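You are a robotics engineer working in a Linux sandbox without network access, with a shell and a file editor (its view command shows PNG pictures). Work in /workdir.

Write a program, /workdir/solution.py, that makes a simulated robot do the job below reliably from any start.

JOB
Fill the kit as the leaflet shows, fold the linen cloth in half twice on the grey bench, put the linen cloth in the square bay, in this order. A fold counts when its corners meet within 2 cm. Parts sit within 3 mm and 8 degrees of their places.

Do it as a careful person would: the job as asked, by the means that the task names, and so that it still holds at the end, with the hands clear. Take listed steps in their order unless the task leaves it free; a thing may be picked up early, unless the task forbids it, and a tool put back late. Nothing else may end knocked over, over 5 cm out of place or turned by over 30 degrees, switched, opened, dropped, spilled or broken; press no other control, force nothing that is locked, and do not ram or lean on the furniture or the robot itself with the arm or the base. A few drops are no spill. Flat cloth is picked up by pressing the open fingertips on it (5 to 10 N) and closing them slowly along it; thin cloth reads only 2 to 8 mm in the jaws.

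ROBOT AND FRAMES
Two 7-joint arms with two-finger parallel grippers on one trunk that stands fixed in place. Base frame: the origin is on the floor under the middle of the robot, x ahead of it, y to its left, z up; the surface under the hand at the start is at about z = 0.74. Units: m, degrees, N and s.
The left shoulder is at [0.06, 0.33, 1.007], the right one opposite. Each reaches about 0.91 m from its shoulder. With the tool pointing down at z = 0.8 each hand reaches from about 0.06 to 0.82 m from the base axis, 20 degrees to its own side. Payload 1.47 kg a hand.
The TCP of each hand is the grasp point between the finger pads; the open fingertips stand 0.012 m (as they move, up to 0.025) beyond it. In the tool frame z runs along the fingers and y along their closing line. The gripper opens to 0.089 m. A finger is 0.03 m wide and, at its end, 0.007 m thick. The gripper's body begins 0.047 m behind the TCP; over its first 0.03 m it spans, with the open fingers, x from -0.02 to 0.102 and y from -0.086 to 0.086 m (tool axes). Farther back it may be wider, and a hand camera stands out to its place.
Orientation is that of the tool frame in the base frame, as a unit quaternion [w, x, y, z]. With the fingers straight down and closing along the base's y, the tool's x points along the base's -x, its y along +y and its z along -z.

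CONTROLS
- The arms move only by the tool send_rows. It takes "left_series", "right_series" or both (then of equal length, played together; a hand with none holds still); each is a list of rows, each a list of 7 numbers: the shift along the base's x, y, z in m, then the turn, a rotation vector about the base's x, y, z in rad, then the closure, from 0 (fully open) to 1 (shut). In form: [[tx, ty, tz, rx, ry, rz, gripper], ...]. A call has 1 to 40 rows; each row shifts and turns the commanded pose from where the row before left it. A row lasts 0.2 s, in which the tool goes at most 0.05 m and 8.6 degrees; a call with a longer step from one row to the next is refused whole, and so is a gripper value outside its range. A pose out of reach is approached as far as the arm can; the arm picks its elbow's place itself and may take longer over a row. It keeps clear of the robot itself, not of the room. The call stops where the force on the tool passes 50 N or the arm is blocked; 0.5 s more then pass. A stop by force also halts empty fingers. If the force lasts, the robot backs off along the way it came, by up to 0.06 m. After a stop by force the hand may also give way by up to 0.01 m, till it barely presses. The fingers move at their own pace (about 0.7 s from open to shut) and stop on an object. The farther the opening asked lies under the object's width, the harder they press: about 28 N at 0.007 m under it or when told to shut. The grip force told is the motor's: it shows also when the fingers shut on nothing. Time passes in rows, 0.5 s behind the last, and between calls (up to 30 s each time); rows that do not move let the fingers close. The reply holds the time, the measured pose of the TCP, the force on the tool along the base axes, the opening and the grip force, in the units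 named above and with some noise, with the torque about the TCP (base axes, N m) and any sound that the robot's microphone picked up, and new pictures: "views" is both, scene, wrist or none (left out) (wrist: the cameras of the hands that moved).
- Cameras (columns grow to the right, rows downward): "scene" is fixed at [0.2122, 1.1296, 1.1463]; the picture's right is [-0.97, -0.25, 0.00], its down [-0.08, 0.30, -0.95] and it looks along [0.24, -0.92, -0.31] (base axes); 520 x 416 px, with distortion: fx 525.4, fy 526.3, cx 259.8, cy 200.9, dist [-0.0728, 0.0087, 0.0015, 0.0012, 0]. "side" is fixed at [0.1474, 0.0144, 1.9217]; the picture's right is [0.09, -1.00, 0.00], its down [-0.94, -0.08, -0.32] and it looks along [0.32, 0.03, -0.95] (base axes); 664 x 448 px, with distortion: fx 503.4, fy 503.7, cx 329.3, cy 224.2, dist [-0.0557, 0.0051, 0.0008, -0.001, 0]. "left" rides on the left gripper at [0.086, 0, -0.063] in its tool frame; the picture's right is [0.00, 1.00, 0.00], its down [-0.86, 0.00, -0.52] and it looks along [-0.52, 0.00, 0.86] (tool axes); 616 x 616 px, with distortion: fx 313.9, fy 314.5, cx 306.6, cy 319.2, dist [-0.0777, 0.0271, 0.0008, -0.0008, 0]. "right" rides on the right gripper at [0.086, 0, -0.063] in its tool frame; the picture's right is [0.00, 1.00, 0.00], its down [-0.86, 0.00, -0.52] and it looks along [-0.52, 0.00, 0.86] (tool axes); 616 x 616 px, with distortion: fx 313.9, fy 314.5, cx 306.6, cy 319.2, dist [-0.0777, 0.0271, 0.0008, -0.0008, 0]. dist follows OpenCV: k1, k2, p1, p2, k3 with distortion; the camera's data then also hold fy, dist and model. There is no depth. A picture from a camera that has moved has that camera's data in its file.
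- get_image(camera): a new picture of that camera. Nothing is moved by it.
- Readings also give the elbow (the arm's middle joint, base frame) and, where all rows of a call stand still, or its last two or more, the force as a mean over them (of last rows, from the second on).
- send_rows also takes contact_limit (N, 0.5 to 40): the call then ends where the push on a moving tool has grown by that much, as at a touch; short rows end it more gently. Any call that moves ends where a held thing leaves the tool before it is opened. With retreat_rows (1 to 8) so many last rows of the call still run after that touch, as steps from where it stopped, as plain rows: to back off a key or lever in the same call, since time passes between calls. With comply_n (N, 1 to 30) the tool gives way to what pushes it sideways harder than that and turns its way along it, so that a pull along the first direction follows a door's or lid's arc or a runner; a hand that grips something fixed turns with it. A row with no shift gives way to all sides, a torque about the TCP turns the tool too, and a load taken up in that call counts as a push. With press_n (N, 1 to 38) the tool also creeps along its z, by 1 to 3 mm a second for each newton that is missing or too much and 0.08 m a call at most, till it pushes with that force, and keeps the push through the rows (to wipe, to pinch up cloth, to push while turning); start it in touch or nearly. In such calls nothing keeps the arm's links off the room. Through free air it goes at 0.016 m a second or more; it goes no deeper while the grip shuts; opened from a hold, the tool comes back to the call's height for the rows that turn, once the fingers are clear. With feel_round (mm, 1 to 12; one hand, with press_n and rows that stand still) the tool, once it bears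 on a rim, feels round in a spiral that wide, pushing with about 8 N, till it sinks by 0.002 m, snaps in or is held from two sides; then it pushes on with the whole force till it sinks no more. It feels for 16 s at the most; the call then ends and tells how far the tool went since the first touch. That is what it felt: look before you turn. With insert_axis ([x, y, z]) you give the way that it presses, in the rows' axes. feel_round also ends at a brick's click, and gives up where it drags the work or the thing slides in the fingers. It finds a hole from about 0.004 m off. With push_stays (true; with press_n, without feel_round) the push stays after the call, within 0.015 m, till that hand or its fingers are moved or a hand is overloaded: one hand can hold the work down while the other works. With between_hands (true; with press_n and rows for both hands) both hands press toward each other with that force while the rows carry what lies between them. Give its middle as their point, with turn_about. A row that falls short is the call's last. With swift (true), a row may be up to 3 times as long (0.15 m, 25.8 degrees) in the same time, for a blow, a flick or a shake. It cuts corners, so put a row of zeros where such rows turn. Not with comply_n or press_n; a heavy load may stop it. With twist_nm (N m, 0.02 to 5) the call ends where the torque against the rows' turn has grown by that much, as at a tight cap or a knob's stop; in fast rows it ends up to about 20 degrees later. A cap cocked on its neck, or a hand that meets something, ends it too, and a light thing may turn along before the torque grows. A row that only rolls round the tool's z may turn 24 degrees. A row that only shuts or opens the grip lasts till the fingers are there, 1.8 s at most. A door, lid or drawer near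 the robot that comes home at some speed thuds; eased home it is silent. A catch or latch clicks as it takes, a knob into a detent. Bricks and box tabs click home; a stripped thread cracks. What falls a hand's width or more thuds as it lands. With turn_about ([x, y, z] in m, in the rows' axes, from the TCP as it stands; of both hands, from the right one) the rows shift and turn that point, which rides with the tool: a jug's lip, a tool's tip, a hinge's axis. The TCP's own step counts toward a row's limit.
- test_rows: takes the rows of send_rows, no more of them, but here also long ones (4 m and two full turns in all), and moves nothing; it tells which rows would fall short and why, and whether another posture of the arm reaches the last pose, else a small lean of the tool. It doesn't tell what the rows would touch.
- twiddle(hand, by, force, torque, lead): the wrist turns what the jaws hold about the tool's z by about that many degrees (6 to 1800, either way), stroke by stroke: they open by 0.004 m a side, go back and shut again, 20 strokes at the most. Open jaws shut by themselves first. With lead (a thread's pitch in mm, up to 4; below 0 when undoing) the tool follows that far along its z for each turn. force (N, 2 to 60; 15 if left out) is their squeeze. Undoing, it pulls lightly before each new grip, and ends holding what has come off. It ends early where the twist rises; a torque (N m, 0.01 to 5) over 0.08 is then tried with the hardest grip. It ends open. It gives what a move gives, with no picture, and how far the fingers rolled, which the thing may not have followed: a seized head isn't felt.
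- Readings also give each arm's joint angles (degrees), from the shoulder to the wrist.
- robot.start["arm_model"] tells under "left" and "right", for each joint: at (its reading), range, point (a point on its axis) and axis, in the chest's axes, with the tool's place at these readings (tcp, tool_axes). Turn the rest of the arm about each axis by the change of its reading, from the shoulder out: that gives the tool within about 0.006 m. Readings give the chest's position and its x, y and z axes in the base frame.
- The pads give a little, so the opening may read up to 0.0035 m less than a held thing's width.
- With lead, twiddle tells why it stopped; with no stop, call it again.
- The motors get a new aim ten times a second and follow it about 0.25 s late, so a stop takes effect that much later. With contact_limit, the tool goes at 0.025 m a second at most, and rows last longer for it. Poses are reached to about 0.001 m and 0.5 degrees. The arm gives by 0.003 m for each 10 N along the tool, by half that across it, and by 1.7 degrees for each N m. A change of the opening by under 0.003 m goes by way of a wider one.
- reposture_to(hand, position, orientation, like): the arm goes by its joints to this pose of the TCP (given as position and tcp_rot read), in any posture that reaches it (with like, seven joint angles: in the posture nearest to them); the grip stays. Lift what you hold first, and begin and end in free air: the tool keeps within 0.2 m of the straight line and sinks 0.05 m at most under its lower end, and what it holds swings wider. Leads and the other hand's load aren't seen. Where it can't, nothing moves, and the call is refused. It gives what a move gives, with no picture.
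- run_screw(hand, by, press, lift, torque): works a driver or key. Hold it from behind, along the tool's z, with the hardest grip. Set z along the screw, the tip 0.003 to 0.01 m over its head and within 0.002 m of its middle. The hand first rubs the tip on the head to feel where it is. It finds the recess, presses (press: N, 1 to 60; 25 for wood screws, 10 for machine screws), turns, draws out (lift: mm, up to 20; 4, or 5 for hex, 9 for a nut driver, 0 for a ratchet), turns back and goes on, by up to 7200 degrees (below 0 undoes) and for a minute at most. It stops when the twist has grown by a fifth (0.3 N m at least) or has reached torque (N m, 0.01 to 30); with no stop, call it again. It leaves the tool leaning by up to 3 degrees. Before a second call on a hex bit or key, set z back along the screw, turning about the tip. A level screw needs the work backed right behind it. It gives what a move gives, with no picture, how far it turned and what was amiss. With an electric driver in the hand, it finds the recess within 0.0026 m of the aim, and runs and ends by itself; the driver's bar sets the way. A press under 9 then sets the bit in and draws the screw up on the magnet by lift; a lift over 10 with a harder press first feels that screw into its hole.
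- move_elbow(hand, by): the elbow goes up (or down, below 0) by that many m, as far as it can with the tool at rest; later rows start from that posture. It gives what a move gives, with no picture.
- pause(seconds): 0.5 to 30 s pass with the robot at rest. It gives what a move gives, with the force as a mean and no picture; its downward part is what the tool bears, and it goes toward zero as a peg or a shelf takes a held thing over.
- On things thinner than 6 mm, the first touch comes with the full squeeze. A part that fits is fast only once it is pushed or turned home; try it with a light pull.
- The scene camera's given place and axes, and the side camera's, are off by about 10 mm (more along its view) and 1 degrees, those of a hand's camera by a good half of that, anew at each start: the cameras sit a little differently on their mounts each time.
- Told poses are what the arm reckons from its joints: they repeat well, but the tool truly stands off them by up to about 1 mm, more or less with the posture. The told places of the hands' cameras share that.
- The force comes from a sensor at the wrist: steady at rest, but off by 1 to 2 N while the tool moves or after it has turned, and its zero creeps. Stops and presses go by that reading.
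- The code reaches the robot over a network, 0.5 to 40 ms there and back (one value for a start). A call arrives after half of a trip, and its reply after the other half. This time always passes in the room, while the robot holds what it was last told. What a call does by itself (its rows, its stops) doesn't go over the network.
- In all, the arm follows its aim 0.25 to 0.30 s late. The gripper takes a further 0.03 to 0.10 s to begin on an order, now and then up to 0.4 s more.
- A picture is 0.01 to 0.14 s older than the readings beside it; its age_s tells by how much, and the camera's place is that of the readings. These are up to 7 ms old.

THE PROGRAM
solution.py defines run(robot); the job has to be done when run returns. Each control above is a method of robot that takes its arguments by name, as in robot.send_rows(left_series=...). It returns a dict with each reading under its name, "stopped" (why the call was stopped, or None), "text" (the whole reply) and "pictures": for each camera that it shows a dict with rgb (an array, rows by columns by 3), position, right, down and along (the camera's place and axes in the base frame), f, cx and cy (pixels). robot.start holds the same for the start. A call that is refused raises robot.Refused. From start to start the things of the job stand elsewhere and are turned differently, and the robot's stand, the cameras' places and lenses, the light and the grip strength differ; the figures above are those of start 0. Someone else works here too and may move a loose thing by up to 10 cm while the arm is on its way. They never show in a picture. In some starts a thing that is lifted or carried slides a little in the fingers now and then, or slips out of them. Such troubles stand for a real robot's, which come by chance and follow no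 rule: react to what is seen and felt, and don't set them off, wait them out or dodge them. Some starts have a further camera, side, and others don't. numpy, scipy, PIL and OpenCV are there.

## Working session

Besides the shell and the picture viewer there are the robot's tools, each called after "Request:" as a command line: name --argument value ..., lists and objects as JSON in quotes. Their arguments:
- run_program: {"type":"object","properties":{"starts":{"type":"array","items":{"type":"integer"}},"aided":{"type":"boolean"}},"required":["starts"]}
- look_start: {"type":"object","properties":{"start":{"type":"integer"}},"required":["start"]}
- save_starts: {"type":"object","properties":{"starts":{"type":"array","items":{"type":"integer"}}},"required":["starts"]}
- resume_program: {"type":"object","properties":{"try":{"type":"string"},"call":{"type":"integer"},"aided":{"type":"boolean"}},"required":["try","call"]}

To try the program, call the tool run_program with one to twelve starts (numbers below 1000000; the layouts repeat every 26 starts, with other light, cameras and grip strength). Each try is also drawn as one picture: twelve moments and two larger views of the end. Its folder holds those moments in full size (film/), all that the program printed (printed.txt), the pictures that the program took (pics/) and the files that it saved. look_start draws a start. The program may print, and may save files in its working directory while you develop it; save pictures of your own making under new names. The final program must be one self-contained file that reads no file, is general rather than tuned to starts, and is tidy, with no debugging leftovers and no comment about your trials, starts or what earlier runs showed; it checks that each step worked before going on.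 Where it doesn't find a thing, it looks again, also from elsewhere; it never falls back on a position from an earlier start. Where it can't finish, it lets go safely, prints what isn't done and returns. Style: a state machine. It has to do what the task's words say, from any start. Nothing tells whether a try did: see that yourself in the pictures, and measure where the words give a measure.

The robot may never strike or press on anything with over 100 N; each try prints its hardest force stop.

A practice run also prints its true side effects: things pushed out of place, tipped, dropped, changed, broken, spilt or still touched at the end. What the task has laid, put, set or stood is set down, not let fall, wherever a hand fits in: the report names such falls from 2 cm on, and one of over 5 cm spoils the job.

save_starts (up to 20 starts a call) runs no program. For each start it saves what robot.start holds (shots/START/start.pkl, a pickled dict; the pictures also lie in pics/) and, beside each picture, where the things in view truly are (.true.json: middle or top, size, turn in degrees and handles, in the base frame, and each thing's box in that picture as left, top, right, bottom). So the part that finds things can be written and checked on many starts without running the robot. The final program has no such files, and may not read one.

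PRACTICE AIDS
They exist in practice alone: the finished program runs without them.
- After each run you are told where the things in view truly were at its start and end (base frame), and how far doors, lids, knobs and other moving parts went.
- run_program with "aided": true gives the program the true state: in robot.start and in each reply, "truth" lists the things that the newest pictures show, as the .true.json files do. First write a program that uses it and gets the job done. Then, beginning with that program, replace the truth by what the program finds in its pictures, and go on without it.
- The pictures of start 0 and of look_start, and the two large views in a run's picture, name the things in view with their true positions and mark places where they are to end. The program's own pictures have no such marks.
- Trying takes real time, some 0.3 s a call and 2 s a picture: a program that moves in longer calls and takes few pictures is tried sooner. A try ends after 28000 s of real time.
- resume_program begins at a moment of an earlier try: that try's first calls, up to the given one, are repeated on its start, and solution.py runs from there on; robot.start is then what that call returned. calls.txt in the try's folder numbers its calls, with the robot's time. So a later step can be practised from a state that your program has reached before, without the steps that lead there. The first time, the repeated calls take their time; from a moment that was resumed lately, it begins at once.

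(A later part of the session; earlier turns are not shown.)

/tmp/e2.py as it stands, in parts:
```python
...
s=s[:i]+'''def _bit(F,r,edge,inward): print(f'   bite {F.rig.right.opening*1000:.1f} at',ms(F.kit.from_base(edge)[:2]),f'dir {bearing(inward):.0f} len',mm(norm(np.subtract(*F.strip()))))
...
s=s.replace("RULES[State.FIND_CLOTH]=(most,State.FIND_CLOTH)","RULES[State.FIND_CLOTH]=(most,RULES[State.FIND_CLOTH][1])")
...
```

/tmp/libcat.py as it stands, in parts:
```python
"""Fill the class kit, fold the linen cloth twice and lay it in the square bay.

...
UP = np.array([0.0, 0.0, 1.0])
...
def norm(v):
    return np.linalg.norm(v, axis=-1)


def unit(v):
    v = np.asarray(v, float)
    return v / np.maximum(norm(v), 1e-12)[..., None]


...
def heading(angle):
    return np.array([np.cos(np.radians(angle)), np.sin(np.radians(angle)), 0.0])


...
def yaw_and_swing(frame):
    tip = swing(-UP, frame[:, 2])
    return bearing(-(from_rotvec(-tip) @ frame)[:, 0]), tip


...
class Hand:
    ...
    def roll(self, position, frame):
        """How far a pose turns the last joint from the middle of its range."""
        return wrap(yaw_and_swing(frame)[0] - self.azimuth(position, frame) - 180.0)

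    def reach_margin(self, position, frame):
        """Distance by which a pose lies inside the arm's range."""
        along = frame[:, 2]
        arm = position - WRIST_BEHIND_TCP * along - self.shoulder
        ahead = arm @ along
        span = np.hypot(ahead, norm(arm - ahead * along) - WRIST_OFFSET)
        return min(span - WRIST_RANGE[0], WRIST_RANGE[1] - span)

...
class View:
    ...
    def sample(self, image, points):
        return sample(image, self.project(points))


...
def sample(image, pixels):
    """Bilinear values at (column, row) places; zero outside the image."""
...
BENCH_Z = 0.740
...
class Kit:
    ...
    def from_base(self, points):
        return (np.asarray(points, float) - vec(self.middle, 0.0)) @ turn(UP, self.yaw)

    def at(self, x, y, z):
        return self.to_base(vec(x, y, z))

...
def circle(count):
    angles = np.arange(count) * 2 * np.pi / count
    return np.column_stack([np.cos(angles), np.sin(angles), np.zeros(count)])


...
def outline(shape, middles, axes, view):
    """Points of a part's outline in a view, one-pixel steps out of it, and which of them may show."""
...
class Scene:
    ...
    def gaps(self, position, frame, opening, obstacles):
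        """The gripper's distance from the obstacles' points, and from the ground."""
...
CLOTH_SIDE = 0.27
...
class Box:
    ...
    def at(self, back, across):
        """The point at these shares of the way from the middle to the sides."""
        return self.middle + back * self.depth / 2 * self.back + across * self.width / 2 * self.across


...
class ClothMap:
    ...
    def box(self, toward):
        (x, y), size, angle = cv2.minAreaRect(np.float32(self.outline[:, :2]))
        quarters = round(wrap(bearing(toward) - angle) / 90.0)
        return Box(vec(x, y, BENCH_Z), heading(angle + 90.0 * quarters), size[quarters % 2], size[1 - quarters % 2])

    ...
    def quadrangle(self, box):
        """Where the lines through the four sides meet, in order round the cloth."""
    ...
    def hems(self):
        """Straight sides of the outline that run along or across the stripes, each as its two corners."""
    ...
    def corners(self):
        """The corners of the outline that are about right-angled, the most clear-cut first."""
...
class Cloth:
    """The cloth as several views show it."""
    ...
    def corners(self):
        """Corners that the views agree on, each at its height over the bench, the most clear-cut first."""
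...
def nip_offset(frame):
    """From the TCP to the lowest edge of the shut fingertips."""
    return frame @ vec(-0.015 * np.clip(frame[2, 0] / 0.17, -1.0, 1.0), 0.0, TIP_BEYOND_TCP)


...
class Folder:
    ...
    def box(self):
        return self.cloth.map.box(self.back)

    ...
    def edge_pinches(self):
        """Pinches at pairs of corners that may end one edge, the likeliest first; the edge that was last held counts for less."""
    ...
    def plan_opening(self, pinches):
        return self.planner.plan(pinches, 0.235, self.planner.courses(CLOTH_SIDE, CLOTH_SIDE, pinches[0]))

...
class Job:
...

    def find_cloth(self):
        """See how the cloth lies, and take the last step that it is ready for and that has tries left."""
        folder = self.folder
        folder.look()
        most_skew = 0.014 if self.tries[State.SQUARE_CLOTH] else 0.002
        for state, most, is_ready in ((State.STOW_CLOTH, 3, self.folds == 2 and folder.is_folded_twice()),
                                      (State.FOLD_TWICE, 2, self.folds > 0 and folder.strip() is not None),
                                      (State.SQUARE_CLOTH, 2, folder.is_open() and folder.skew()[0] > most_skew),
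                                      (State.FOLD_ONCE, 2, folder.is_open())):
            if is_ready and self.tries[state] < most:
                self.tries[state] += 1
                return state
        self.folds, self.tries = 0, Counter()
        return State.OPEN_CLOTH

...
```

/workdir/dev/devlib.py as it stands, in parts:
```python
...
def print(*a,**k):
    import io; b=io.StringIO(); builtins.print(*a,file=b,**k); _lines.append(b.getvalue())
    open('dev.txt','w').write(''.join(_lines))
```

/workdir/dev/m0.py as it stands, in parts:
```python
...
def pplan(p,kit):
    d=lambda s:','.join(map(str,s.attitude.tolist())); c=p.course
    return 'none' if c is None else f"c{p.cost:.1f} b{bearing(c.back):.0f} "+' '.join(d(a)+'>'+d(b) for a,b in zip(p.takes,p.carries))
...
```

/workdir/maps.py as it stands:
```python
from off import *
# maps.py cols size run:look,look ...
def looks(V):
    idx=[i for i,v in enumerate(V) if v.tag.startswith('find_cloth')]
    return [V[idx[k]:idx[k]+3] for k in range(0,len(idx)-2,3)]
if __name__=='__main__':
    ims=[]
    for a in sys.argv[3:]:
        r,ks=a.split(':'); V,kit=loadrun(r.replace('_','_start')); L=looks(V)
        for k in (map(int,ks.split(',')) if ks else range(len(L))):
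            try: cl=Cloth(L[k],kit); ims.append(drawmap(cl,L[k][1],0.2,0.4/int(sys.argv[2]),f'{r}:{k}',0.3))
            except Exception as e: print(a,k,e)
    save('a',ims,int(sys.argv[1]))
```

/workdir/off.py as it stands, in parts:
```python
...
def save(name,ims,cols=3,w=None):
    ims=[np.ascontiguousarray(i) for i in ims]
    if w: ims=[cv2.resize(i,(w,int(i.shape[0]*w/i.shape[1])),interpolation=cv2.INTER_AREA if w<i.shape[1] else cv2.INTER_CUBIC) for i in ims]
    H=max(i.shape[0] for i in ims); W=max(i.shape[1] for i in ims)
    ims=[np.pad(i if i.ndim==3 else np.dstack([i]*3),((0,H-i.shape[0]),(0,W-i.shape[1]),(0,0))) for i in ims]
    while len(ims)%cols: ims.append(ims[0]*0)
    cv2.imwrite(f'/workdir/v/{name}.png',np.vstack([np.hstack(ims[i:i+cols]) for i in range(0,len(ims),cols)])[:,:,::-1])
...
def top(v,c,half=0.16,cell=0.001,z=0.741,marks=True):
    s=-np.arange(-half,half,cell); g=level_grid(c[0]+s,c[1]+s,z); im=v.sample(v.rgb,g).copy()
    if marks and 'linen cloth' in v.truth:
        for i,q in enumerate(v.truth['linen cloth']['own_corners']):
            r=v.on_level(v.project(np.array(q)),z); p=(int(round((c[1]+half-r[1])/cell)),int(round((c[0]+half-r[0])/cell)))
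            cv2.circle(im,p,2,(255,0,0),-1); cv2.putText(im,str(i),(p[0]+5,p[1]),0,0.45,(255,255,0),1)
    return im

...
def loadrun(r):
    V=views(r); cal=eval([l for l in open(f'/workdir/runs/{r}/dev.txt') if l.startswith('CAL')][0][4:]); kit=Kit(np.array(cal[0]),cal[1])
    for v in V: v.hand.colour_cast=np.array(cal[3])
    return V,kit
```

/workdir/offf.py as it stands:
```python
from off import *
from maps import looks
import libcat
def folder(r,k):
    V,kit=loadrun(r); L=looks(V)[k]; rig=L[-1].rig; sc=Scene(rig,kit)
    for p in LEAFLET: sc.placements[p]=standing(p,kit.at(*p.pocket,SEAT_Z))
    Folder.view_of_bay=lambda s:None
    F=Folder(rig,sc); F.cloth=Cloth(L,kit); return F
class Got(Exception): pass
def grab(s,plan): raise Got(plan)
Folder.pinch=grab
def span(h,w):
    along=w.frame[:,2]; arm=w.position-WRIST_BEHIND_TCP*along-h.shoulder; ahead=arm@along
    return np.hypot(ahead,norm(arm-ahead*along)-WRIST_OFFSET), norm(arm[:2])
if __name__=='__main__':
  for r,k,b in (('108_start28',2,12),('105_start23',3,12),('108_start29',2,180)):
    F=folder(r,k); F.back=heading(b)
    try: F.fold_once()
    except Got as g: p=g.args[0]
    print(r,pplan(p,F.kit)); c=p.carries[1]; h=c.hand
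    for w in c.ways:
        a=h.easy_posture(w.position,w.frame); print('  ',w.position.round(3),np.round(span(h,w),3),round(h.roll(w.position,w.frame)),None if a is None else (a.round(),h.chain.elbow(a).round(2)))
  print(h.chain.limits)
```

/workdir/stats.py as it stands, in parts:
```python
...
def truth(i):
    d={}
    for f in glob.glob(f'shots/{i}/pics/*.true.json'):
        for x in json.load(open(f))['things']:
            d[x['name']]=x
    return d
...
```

View /workdir/v/a.png

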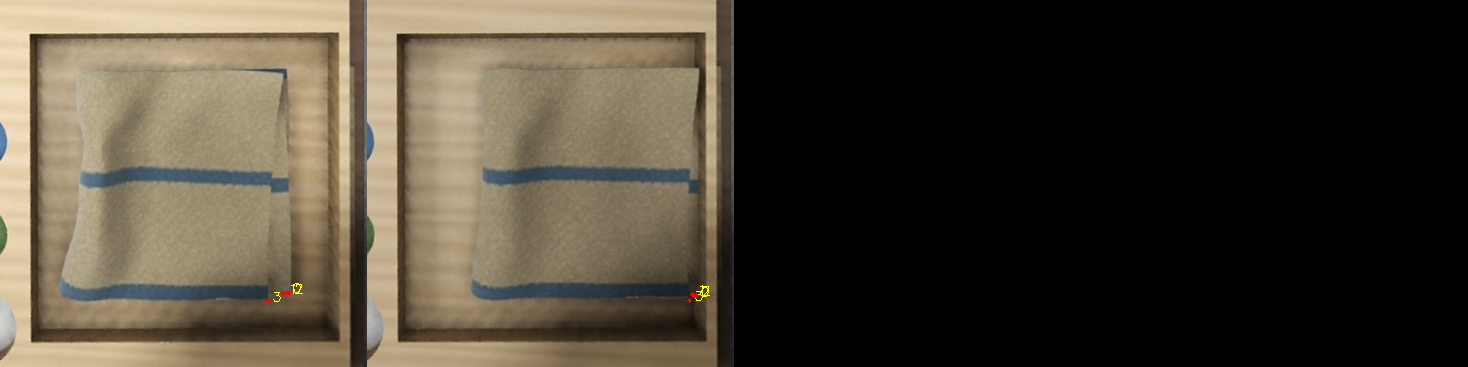

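```bash
cd /workdir; cat > /tmp/o.py <<'E'
from offf import *
import glob
def pairs_of(cl):
    P=[(np.prod([c.score if c.striped else 0.55*c.score**3 for c in p]),p,'s'*sum(c.striped for c in p) or 'p') for p in itertools.combinations(cl.corners[:6],2) if 0.09<norm(p[0].tip-p[1].tip)<CLOTH_SIDE+0.015]
    P+=[(0.6*p[0].score*p[1].score,p,'h') for p in cl.map.hems()]
    return sorted(P,key=lambda e:-e[0])
for r in sorted(glob.glob('runs/10[458]_start*')):
    r=r[5:]
    try: V,kit=loadrun(r)
    except Exception: continue
    idx=[i for i,v in enumerate(V) if v.tag.startswith('find_cloth')]
    for k,L in enumerate(looks(V)):
        nxt=[v.tag for v in V[idx[3*k+2]+1:idx[3*k+2]+2]]
        if nxt and nxt[0].startswith(('square','fold','stow')): continue
        try: cl=Cloth(L,kit)
        except Trouble: continue
        C=np.array(L[-1].truth['linen cloth']['own_corners']); s=''
        for m,p,kind in pairs_of(cl)[:3]:
            if m<0.02: break
            I=[norm(C-c.tip).argmin() for c in p]; D=[norm(C-c.tip).min() for c in p]
            s+=f" {'OK' if max(D)<0.021 and (I[0]-I[1])%2 else 'dg' if max(D)<0.021 else '--'}:{kind}{m*100:.0f}/{norm(p[0].tip-p[1].tip)*100:.0f}"
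        print(r.replace('start',''),k,f'a{cl.map.area/.27**2:.2f}',s)
E
./py /tmp/o.py > /tmp/pairs.txt; awk '$2>0 || $4 !~ /^OK/' /tmp/pairs.txt
```

```text
104_0 1 a0.38  --:h59/26 --:h25/23 --:s7/28
104_0 2 a0.35  --:h17/23 --:s12/23 --:s5/25
104_0 3 a0.69  OK:h60/27 --:h60/27 OK:ss50/27
104_0 4 a0.59  --:p6/17
104_0 5 a0.36  --:s8/9 --:s3/22
104_0 6 a0.36  --:s10/9 --:s3/22
104_0 7 a0.37  --:p6/25
104_0 8 a0.66  OK:h58/25 --:h23/23 OK:s10/25
104_11 1 a0.37  --:h13/23 --:p4/27 --:p3/27
104_11 2 a0.78  OK:h60/27 --:h35/26 OK:s21/22
104_11 3 a0.81  OK:h60/27 --:h44/26 OK:s7/23
104_11 4 a0.83  OK:h60/27 --:h39/26 OK:s15/24
104_11 5 a0.82  OK:h60/27 --:h38/26 OK:s13/23
104_11 6 a0.84  OK:h60/27 --:h60/27 --:h6/22
104_11 7 a0.99  OK:h60/27 OK:h60/27 OK:h42/26
104_11 8 a0.97  OK:h60/27 OK:h60/27 OK:h42/26
104_12 1 a0.24  OK:ss46/17 --:s14/18 --:s7/15
104_12 2 a0.44 
104_12 3 a0.69  OK:h42/26 OK:s26/26 --:ss15/12
104_12 4 a0.51  --:h17/28 --:p3/12
104_12 5 a0.76  OK:h55/25 OK:ss37/25 --:h31/24
104_12 6 a0.39  --:h60/26 --:h59/25 --:p4/26
104_12 7 a0.87  --:h60/27 OK:h60/27 --:h23/23
104_12 8 a0.31  --:ss16/17 --:ss15/19 --:s6/22
104_12 9 a0.37  --:h18/26 --:s4/26 OK:ss4/20
104_15 1 a0.83  --:h60/28 OK:h42/26 --:h41/24
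104_15 2 a0.84  OK:h60/26 --:h60/27 OK:h40/25
104_15 3 a1.00  OK:ss70/27 OK:h60/27 --:h44/27
104_15 4 a1.00  OK:ss64/27 OK:h60/27 OK:h60/26
104_15 8 a0.22  --:ss52/12 --:s19/14 --:s16/19
104_15 9 a0.49  dg:h41/26 --:h23/24 --:s6/27
104_17 1 a0.44 
104_17 2 a0.68  OK:h60/27 OK:s10/27 --:h4/22
104_17 6 a0.24  --:ss22/12 --:s15/19 --:s12/13
104_17 7 a0.51  --:h60/28 dg:h40/26 dg:s13/26
104_17 8 a0.51  OK:h60/27 --:h60/27 OK:p9/27
104_17 9 a0.53  OK:h60/27 --:h60/27 OK:p8/27
104_19 1 a0.26  OK:ss62/21 --:s18/16 --:s18/20
104_19 2 a0.43  --:h29/24 --:s7/27 --:s5/28
104_19 3 a0.67  OK:ss72/27 OK:h60/27 --:s17/19
104_20 1 a0.25  OK:ss68/20 --:s21/15 --:s18/17
104_20 2 a0.99  OK:h60/27 OK:h60/26 OK:h42/26
104_3 4 a0.20  --:s15/13 --:s6/12 --:s4/18
104_3 5 a0.23  --:s14/13 --:s10/13 --:s9/19
104_3 6 a0.23  --:ss18/10 --:s3/13 --:s2/19
104_3 7 a0.44  OK:s15/21 --:s13/12 OK:s4/21
104_4 4 a0.20  --:s9/12 --:s4/13 --:s4/18
104_4 5 a0.22  --:s14/14
104_4 6 a0.24  --:s23/13 --:s7/13 --:s5/19
104_4 7 a0.48  dg:ss41/25 --:s25/28 --:s18/13
104_4 8 a0.58  OK:h60/26 OK:s6/23 OK:s3/26
104_4 9 a0.56  --:h60/27 --:p2/16
104_7 1 a0.38  --:h13/22 OK:s9/22 --:s7/15
104_8 1 a1.00  OK:h60/27 --:h60/27 OK:h42/27
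104_8 2 a0.98  OK:h60/27 --:h54/27 OK:h42/27
105_0 1 a0.25  --:s21/17 OK:s8/19 --:s7/14
105_0 2 a0.67  --:h42/27 OK:h42/26
105_0 3 a0.68  OK:h42/27 --:h7/25
105_10 1 a0.99  OK:h60/26 OK:h60/27 OK:s43/27
105_10 2 a1.01  OK:h60/27 OK:h60/27 OK:h42/26
105_11 1 a0.98  OK:h60/27 OK:h60/26 OK:h42/26
105_12 1 a1.01  OK:h60/27 OK:h60/27 OK:h42/26
105_17 1 a0.82  OK:h50/27 OK:h42/26 OK:s26/26
105_17 4 a0.27  --:s14/19 --:s12/15 --:s9/13
105_19 1 a0.26  OK:ss64/21 --:s18/20 --:s18/16
105_19 2 a1.01  OK:h60/27 OK:h60/27 OK:h42/27
105_21 1 a0.78  OK:h42/26 OK:s21/15 --:s19/21
105_21 2 a0.95  OK:h60/27 OK:h60/26 OK:h42/27
105_23 1 a0.86  OK:h42/26 OK:h25/22
105_23 2 a0.94  OK:h44/24 OK:h42/26 OK:h30/25
105_3 1 a1.00  OK:h60/27 OK:h60/27 OK:h42/26
105_7 1 a1.00  OK:h60/27 OK:h60/26 OK:h42/27
105_7 2 a1.01  OK:h60/27 OK:h60/27 OK:h42/26
108_26 1 a0.94  OK:h60/27 OK:h47/24 OK:h42/26
108_28 1 a1.00  OK:h60/27 OK:h60/27 OK:h42/26
108_29 1 a0.97  OK:h60/27 OK:h60/27 OK:h42/26
108_31 1 a0.86  OK:h59/27 --:h47/24 OK:h42/26
108_31 2 a0.93  OK:h60/26 OK:h60/26 OK:h42/27
108_35 0 a0.21  dg:s37/21 --:s19/17 --:s2/20
108_35 1 a0.38  --:h25/23 OK:s13/23
108_35 2 a0.44  --:h35/23
108_35 3 a0.74  --:h56/26 OK:h41/25 OK:ss19/27
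108_35 4 a0.56  --:ss42/14 --:ss36/15 --:ss20/20
108_37 1 a0.98  OK:h60/27 OK:h42/26 --:h29/24
108_37 2 a0.98  OK:h60/28 OK:h42/26 OK:h36/25
108_38 1 a0.73  OK:h42/26 --:h41/25 --:h20/22
108_38 2 a0.28  --:s13/27 dg:p6/23
108_38 3 a0.53  --:h25/26 --:s7/19 --:h7/22
108_38 4 a0.71  OK:h60/27 OK:ss47/27 OK:h42/27
108_42 1 a0.99  OK:h60/27 OK:h60/27 OK:h42/27
108_43 1 a0.93  OK:h60/27 OK:h60/26 OK:h42/26
108_47 1 a0.97  OK:h60/27 OK:h51/25 OK:h42/27
108_48 1 a0.41  --:h25/23
108_48 2 a1.00  OK:h57/25 OK:h46/26 OK:h42/27
108_50 1 a0.94  OK:h60/27 OK:h42/26 OK:h26/25
108_50 4 a0.33  --:ss65/22 --:ss33/13 --:ss30/17
```

```bash
cd /workdir; cat > /tmp/o2.py <<'E'
from offf import *
V,kit=loadrun('108_start35'); L=looks(V)[0]; cl=Cloth(L,kit); ims=[]
c=cl.map.middle
for v,m in zip(L,cl.maps):
    im=top(v,c,0.15,0.0008); f=lambda r:(int(round((c[1]+.15-r[1])/.0008)),int(round((c[0]+.15-r[0])/.0008)))
    im=np.uint8(255*(im/255.)**0.6)
    for q in m.outline[::2]: cv2.circle(im,f(q),0,(0,255,0),-1)
    ims.append(im)
save('a',ims,3)
C=np.array(L[0].truth['linen cloth']['own_corners'])
for v in L: print([v.sample(v.tones,(C[3]+d)[None]).round(2).tolist() for d in ([0.01,0.015,0],[0.02,0.02,0],[0.0,-0.02,0],[-0.05,-0.1,0])])
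E
./py /tmp/o2.py
```

```text
[[[-0.4699999988079071, -0.0, -0.14000000059604645]], [[-0.1899999976158142, 0.23000000417232513, -0.550000011920929]], [[-0.18000000715255737, 0.05000000074505806, -0.1899999976158142]], [[-0.25, 0.05999999865889549, -0.20000000298023224]]]
[[[-0.4300000071525574, 0.25999999046325684, -0.550000011920929]], [[-0.46000000834465027, -0.029999999329447746, -0.1599999964237213]], [[-0.05000000074505806, 0.03999999910593033, -0.1899999976158142]], [[-0.1899999976158142, 0.05000000074505806, -0.2199999988079071]]]
[[[-0.41999998688697815, 0.27000001072883606, -0.5600000023841858]], [[-0.9300000071525574, 0.30000001192092896, -0.6200000047683716]], [[-0.029999999329447746, 0.03999999910593033, -0.1899999976158142]], [[-0.18000000715255737, 0.05999999865889549, -0.20000000298023224]]]
```

View /workdir/v/a.png

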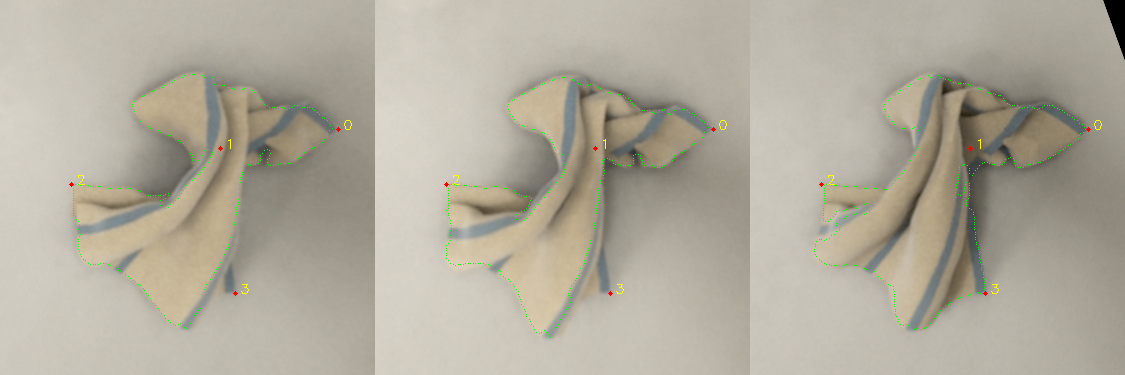

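```bash
cd /workdir; cat > /tmp/o.py <<'E'
from offf import *
for r,k,ln in (('108_start38',1,None),('108_start42',0,None)):
    F=folder(r,k); F.back=heading(180)
    if k: F.last_nip=F.kit.at(0.13,-0.34,BENCH_Z)
    ps=F.edge_pinches()[0]; p=F.plan_opening(ps); print(r,pplan(p,F.kit))
    for t,c in zip(p.takes,p.carries):
        h=t.hand; print(h.side,[(F.kit.from_base(w.position+nip_offset(w.frame)).round(3),round(yaw_and_swing(w.frame)[0]),round(h.roll(w.position,w.frame)),round(h.reach_margin(w.position,w.frame),3)) for w in (t.ways[0],c.ways[0],c.ways[-2],c.ways[-1])])
        print('  gaps',np.round([F.planner.scene.gaps(w.position,w.frame,0.035,F.planner.obstacles) for w in c.ways[-2:]],4).tolist())
E
./py /tmp/o.py; awk '$2>125 && $2<160' runs/108_start38/calls.txt | tr '\n' ';'; cat runs/108_start38/printed.txt | head
```

```text
108_start38 cost 0.6 back -180 n6 c0.0 end [ 0.1  -0.36] [((180, 0, 15), (180, 0, 15)), ((0, 0, 15), (0, 0, 15))]
left [(array([-0.113, -0.229,  0.74 ]), 177, 59, np.float64(0.228)), (array([-0.197, -0.24 ,  1.04 ]), 93, -36, np.float64(0.136)), (array([ 0.095, -0.24 ,  0.743]), 90, -52, np.float64(0.086)), (array([ 0.13, -0.24,  0.74]), 90, -54, np.float64(0.058))]
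  gaps [[0.03, 0.0039], [0.03, 0.0009]]
right [(array([ 0.111, -0.24 ,  0.74 ]), -3, 156, np.float64(0.105)), (array([-0.197, -0.475,  1.04 ]), -93, 99, np.float64(0.236)), (array([ 0.095, -0.475,  0.743]), -90, 98, np.float64(0.214)), (array([ 0.13 , -0.475,  0.74 ]), -90, 98, np.float64(0.179))]
  gaps [[0.03, 0.0039], [0.03, 0.0009]]
108_start42 cost 3.0 back 180 n6 c0.0 end [ 0.1  -0.36] [((180, 15, 30), (180, 15, 42)), ((0, 0, 0), (0, 0, 0))]
left [(array([ 0.006, -0.301,  0.74 ]), 119, -7, np.float64(0.028)), (array([-0.197, -0.239,  1.04 ]), 114, -11, np.float64(0.138)), (array([ 0.095, -0.239,  0.743]), 105, -35, np.float64(0.037)), (array([ 0.13, -0.24,  0.74]), 105, -37, np.float64(0.011))]
  gaps [[0.03, 0.0034], [0.03, 0.0004]]
right [(array([ 0.082, -0.437,  0.74 ]), -132, 62, np.float64(0.167)), (array([-0.197, -0.474,  1.04 ]), -90, 114, np.float64(0.186)), (array([ 0.095, -0.474,  0.743]), -90, 107, np.float64(0.145)), (array([ 0.13 , -0.474,  0.74 ]), -90, 106, np.float64(0.111))]
  gaps [[0.03, 0.004], [0.03, 0.001]]
60 126.2 s send_rows;61 127.2 s send_rows;62 128.2 s pause;63 128.2 s get_image;64 130.1 s send_rows;65 135.5 s send_rows;66 138.0 s send_rows;67 144.7 s send_rows;68 148.2 s send_rows;69 154.0 s send_rows;70 156.1 s send_rows;71 157.7 s send_rows;72 158.8 s send_rows;
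```

```bash
cd /workdir; cat > /tmp/o.py <<'E'
from offf import *
import glob
mm=lambda x: np.round(np.asarray(x)*1000).astype(int).tolist()
for r in sorted(glob.glob('runs/10[58]_start*')):
    r=r[5:]
    V,kit=loadrun(r); idx=[i for i,v in enumerate(V) if v.tag.startswith('find_cloth')]; LL=looks(V)
    for k,L in enumerate(LL[:-1]):
        if not V[idx[3*k+2]+1].tag.startswith('fold_once'): continue
        m=Cloth(L,kit).map; back=heading(0 if r.endswith(('t23','t28')) else 180); b=m.box(back if r!='108_start48' else heading(-156))
        C=np.array(L[-1].truth['linen cloth']['own_corners']); S=np.array(LL[k+1][-1].truth['linen cloth']['own_corners'])
        sg=[(1,-1),(1,1),(-1,1),(-1,-1)]
        I=[norm(C-b.at(*s)).argmin() for s in sg]; C=C[I]; S=S[I]
        E=np.array([m.outline[np.argmax(m.outline@(s[0]*b.back+s[1]*b.across))] for s in sg]); Q=m.quadrangle(b); Q=Q[[norm(Q-c).argmin() for c in C]]
        def off(P,ref=None):
            ref=P if ref is None else ref; a=unit((ref[1]-ref[0])*(1,1,0)); return [(P[3]-P[0])@a,(P[2]-P[1])@a]
        a=np.cross(back,UP); res=[(S[3]-S[0])@a,(S[2]-S[1])@a]
        f=lambda x:f'{x[0]*1000:3.0f},{x[1]*1000:3.0f} ({np.mean(x)*1000:3.0f})'
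        print(f'{r:12}',''.join(map(str,I)),'strip',f(res),'true',f(off(C)),'trueQ',f(off(C,Q)),'ext',f(off(E,Q)),'quad',f(off(Q)))
E
./py /tmp/o.py
```

```text
105_start10  1230 strip  -4, -2 ( -3) true  -6,-11 ( -8) trueQ   2, -3 ( -1) ext  -0, -2 ( -1) quad   0, -0 ( -0)
105_start11  1230 strip  -3, -2 ( -3) true   0, -5 ( -2) trueQ   4, -1 (  2) ext   4,  4 (  4) quad   8,  5 (  7)
105_start12  1230 strip  -0,  2 (  1) true  -1,  1 (  0) trueQ   7,  8 (  7) ext   7, 10 (  9) quad   8, 14 ( 11)
105_start17  0123 strip  17,  3 ( 10) true  37,  9 ( 23) trueQ  40, 12 ( 26) ext  29, 14 ( 21) quad  12, 15 ( 14)
105_start19  1230 strip  -0,  7 (  3) true   1,  2 (  2) trueQ   7,  8 (  8) ext   8, 11 ( 10) quad  11, 13 ( 12)
105_start21  0123 strip   5,  9 (  7) true  15, -6 (  5) trueQ  16, -5 (  5) ext  14,  1 (  8) quad  14, -5 (  4)
105_start23  2103 strip   2,  2 (  2) true  18,  3 ( 10) trueQ   1,-13 ( -6) ext   0,-15 ( -7) quad  -5, -7 ( -6)
105_start3   1230 strip  -2, -1 ( -2) true  -0, -1 ( -1) trueQ   4,  3 (  3) ext   6,  6 (  6) quad   7, 10 (  8)
105_start7   1230 strip  -3,  1 ( -1) true  -2, -4 ( -3) trueQ   5,  3 (  4) ext   4,  2 (  3) quad   7,  8 (  7)
108_start26  1230 strip  -1, -7 ( -4) true  18,-17 (  1) trueQ  26, -9 (  9) ext  15, -4 (  6) quad  10, -3 (  3)
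108_start29  1230 strip  -4, -2 ( -3) true  -6, -9 ( -7) trueQ  -0, -3 ( -2) ext   4,  2 (  3) quad   4,  3 (  4)
108_start31  0321 strip   3,  6 (  5) true  -4, -2 ( -3) trueQ -10, -8 ( -9) ext -13,-10 (-12) quad -11, -8 ( -9)
108_start37  0321 strip   3, 18 ( 11) true   9, 18 ( 13) trueQ  -8,  1 ( -3) ext -10, -6 ( -8) quad -12,-14 (-13)
108_start42  1230 strip  -4,  4 (  0) true  -4, -2 ( -3) trueQ   2,  4 (  3) ext   4,  8 (  6) quad   8, 10 (  9)
108_start43  1230 strip  -9, -5 ( -7) true -16,-22 (-19) trueQ -10,-16 (-13) ext -11,-13 (-12) quad -10,-17 (-14)
108_start47  1230 strip  -2,  1 ( -1) true   0, -9 ( -4) trueQ   5, -4 (  1) ext   7,  2 (  4) quad   7,  4 (  5)
108_start48  3210 strip  -8,-16 (-12) true  -8,-22 (-15) trueQ  -1,-15 ( -8) ext  -5, -5 ( -5) quad  -2,  1 ( -0)
108_start50  1230 strip -11,-10 (-11) true  -9,-30 (-19) trueQ  -5,-26 (-15) ext  -8,-25 (-16) quad   6,-20 ( -7)
```

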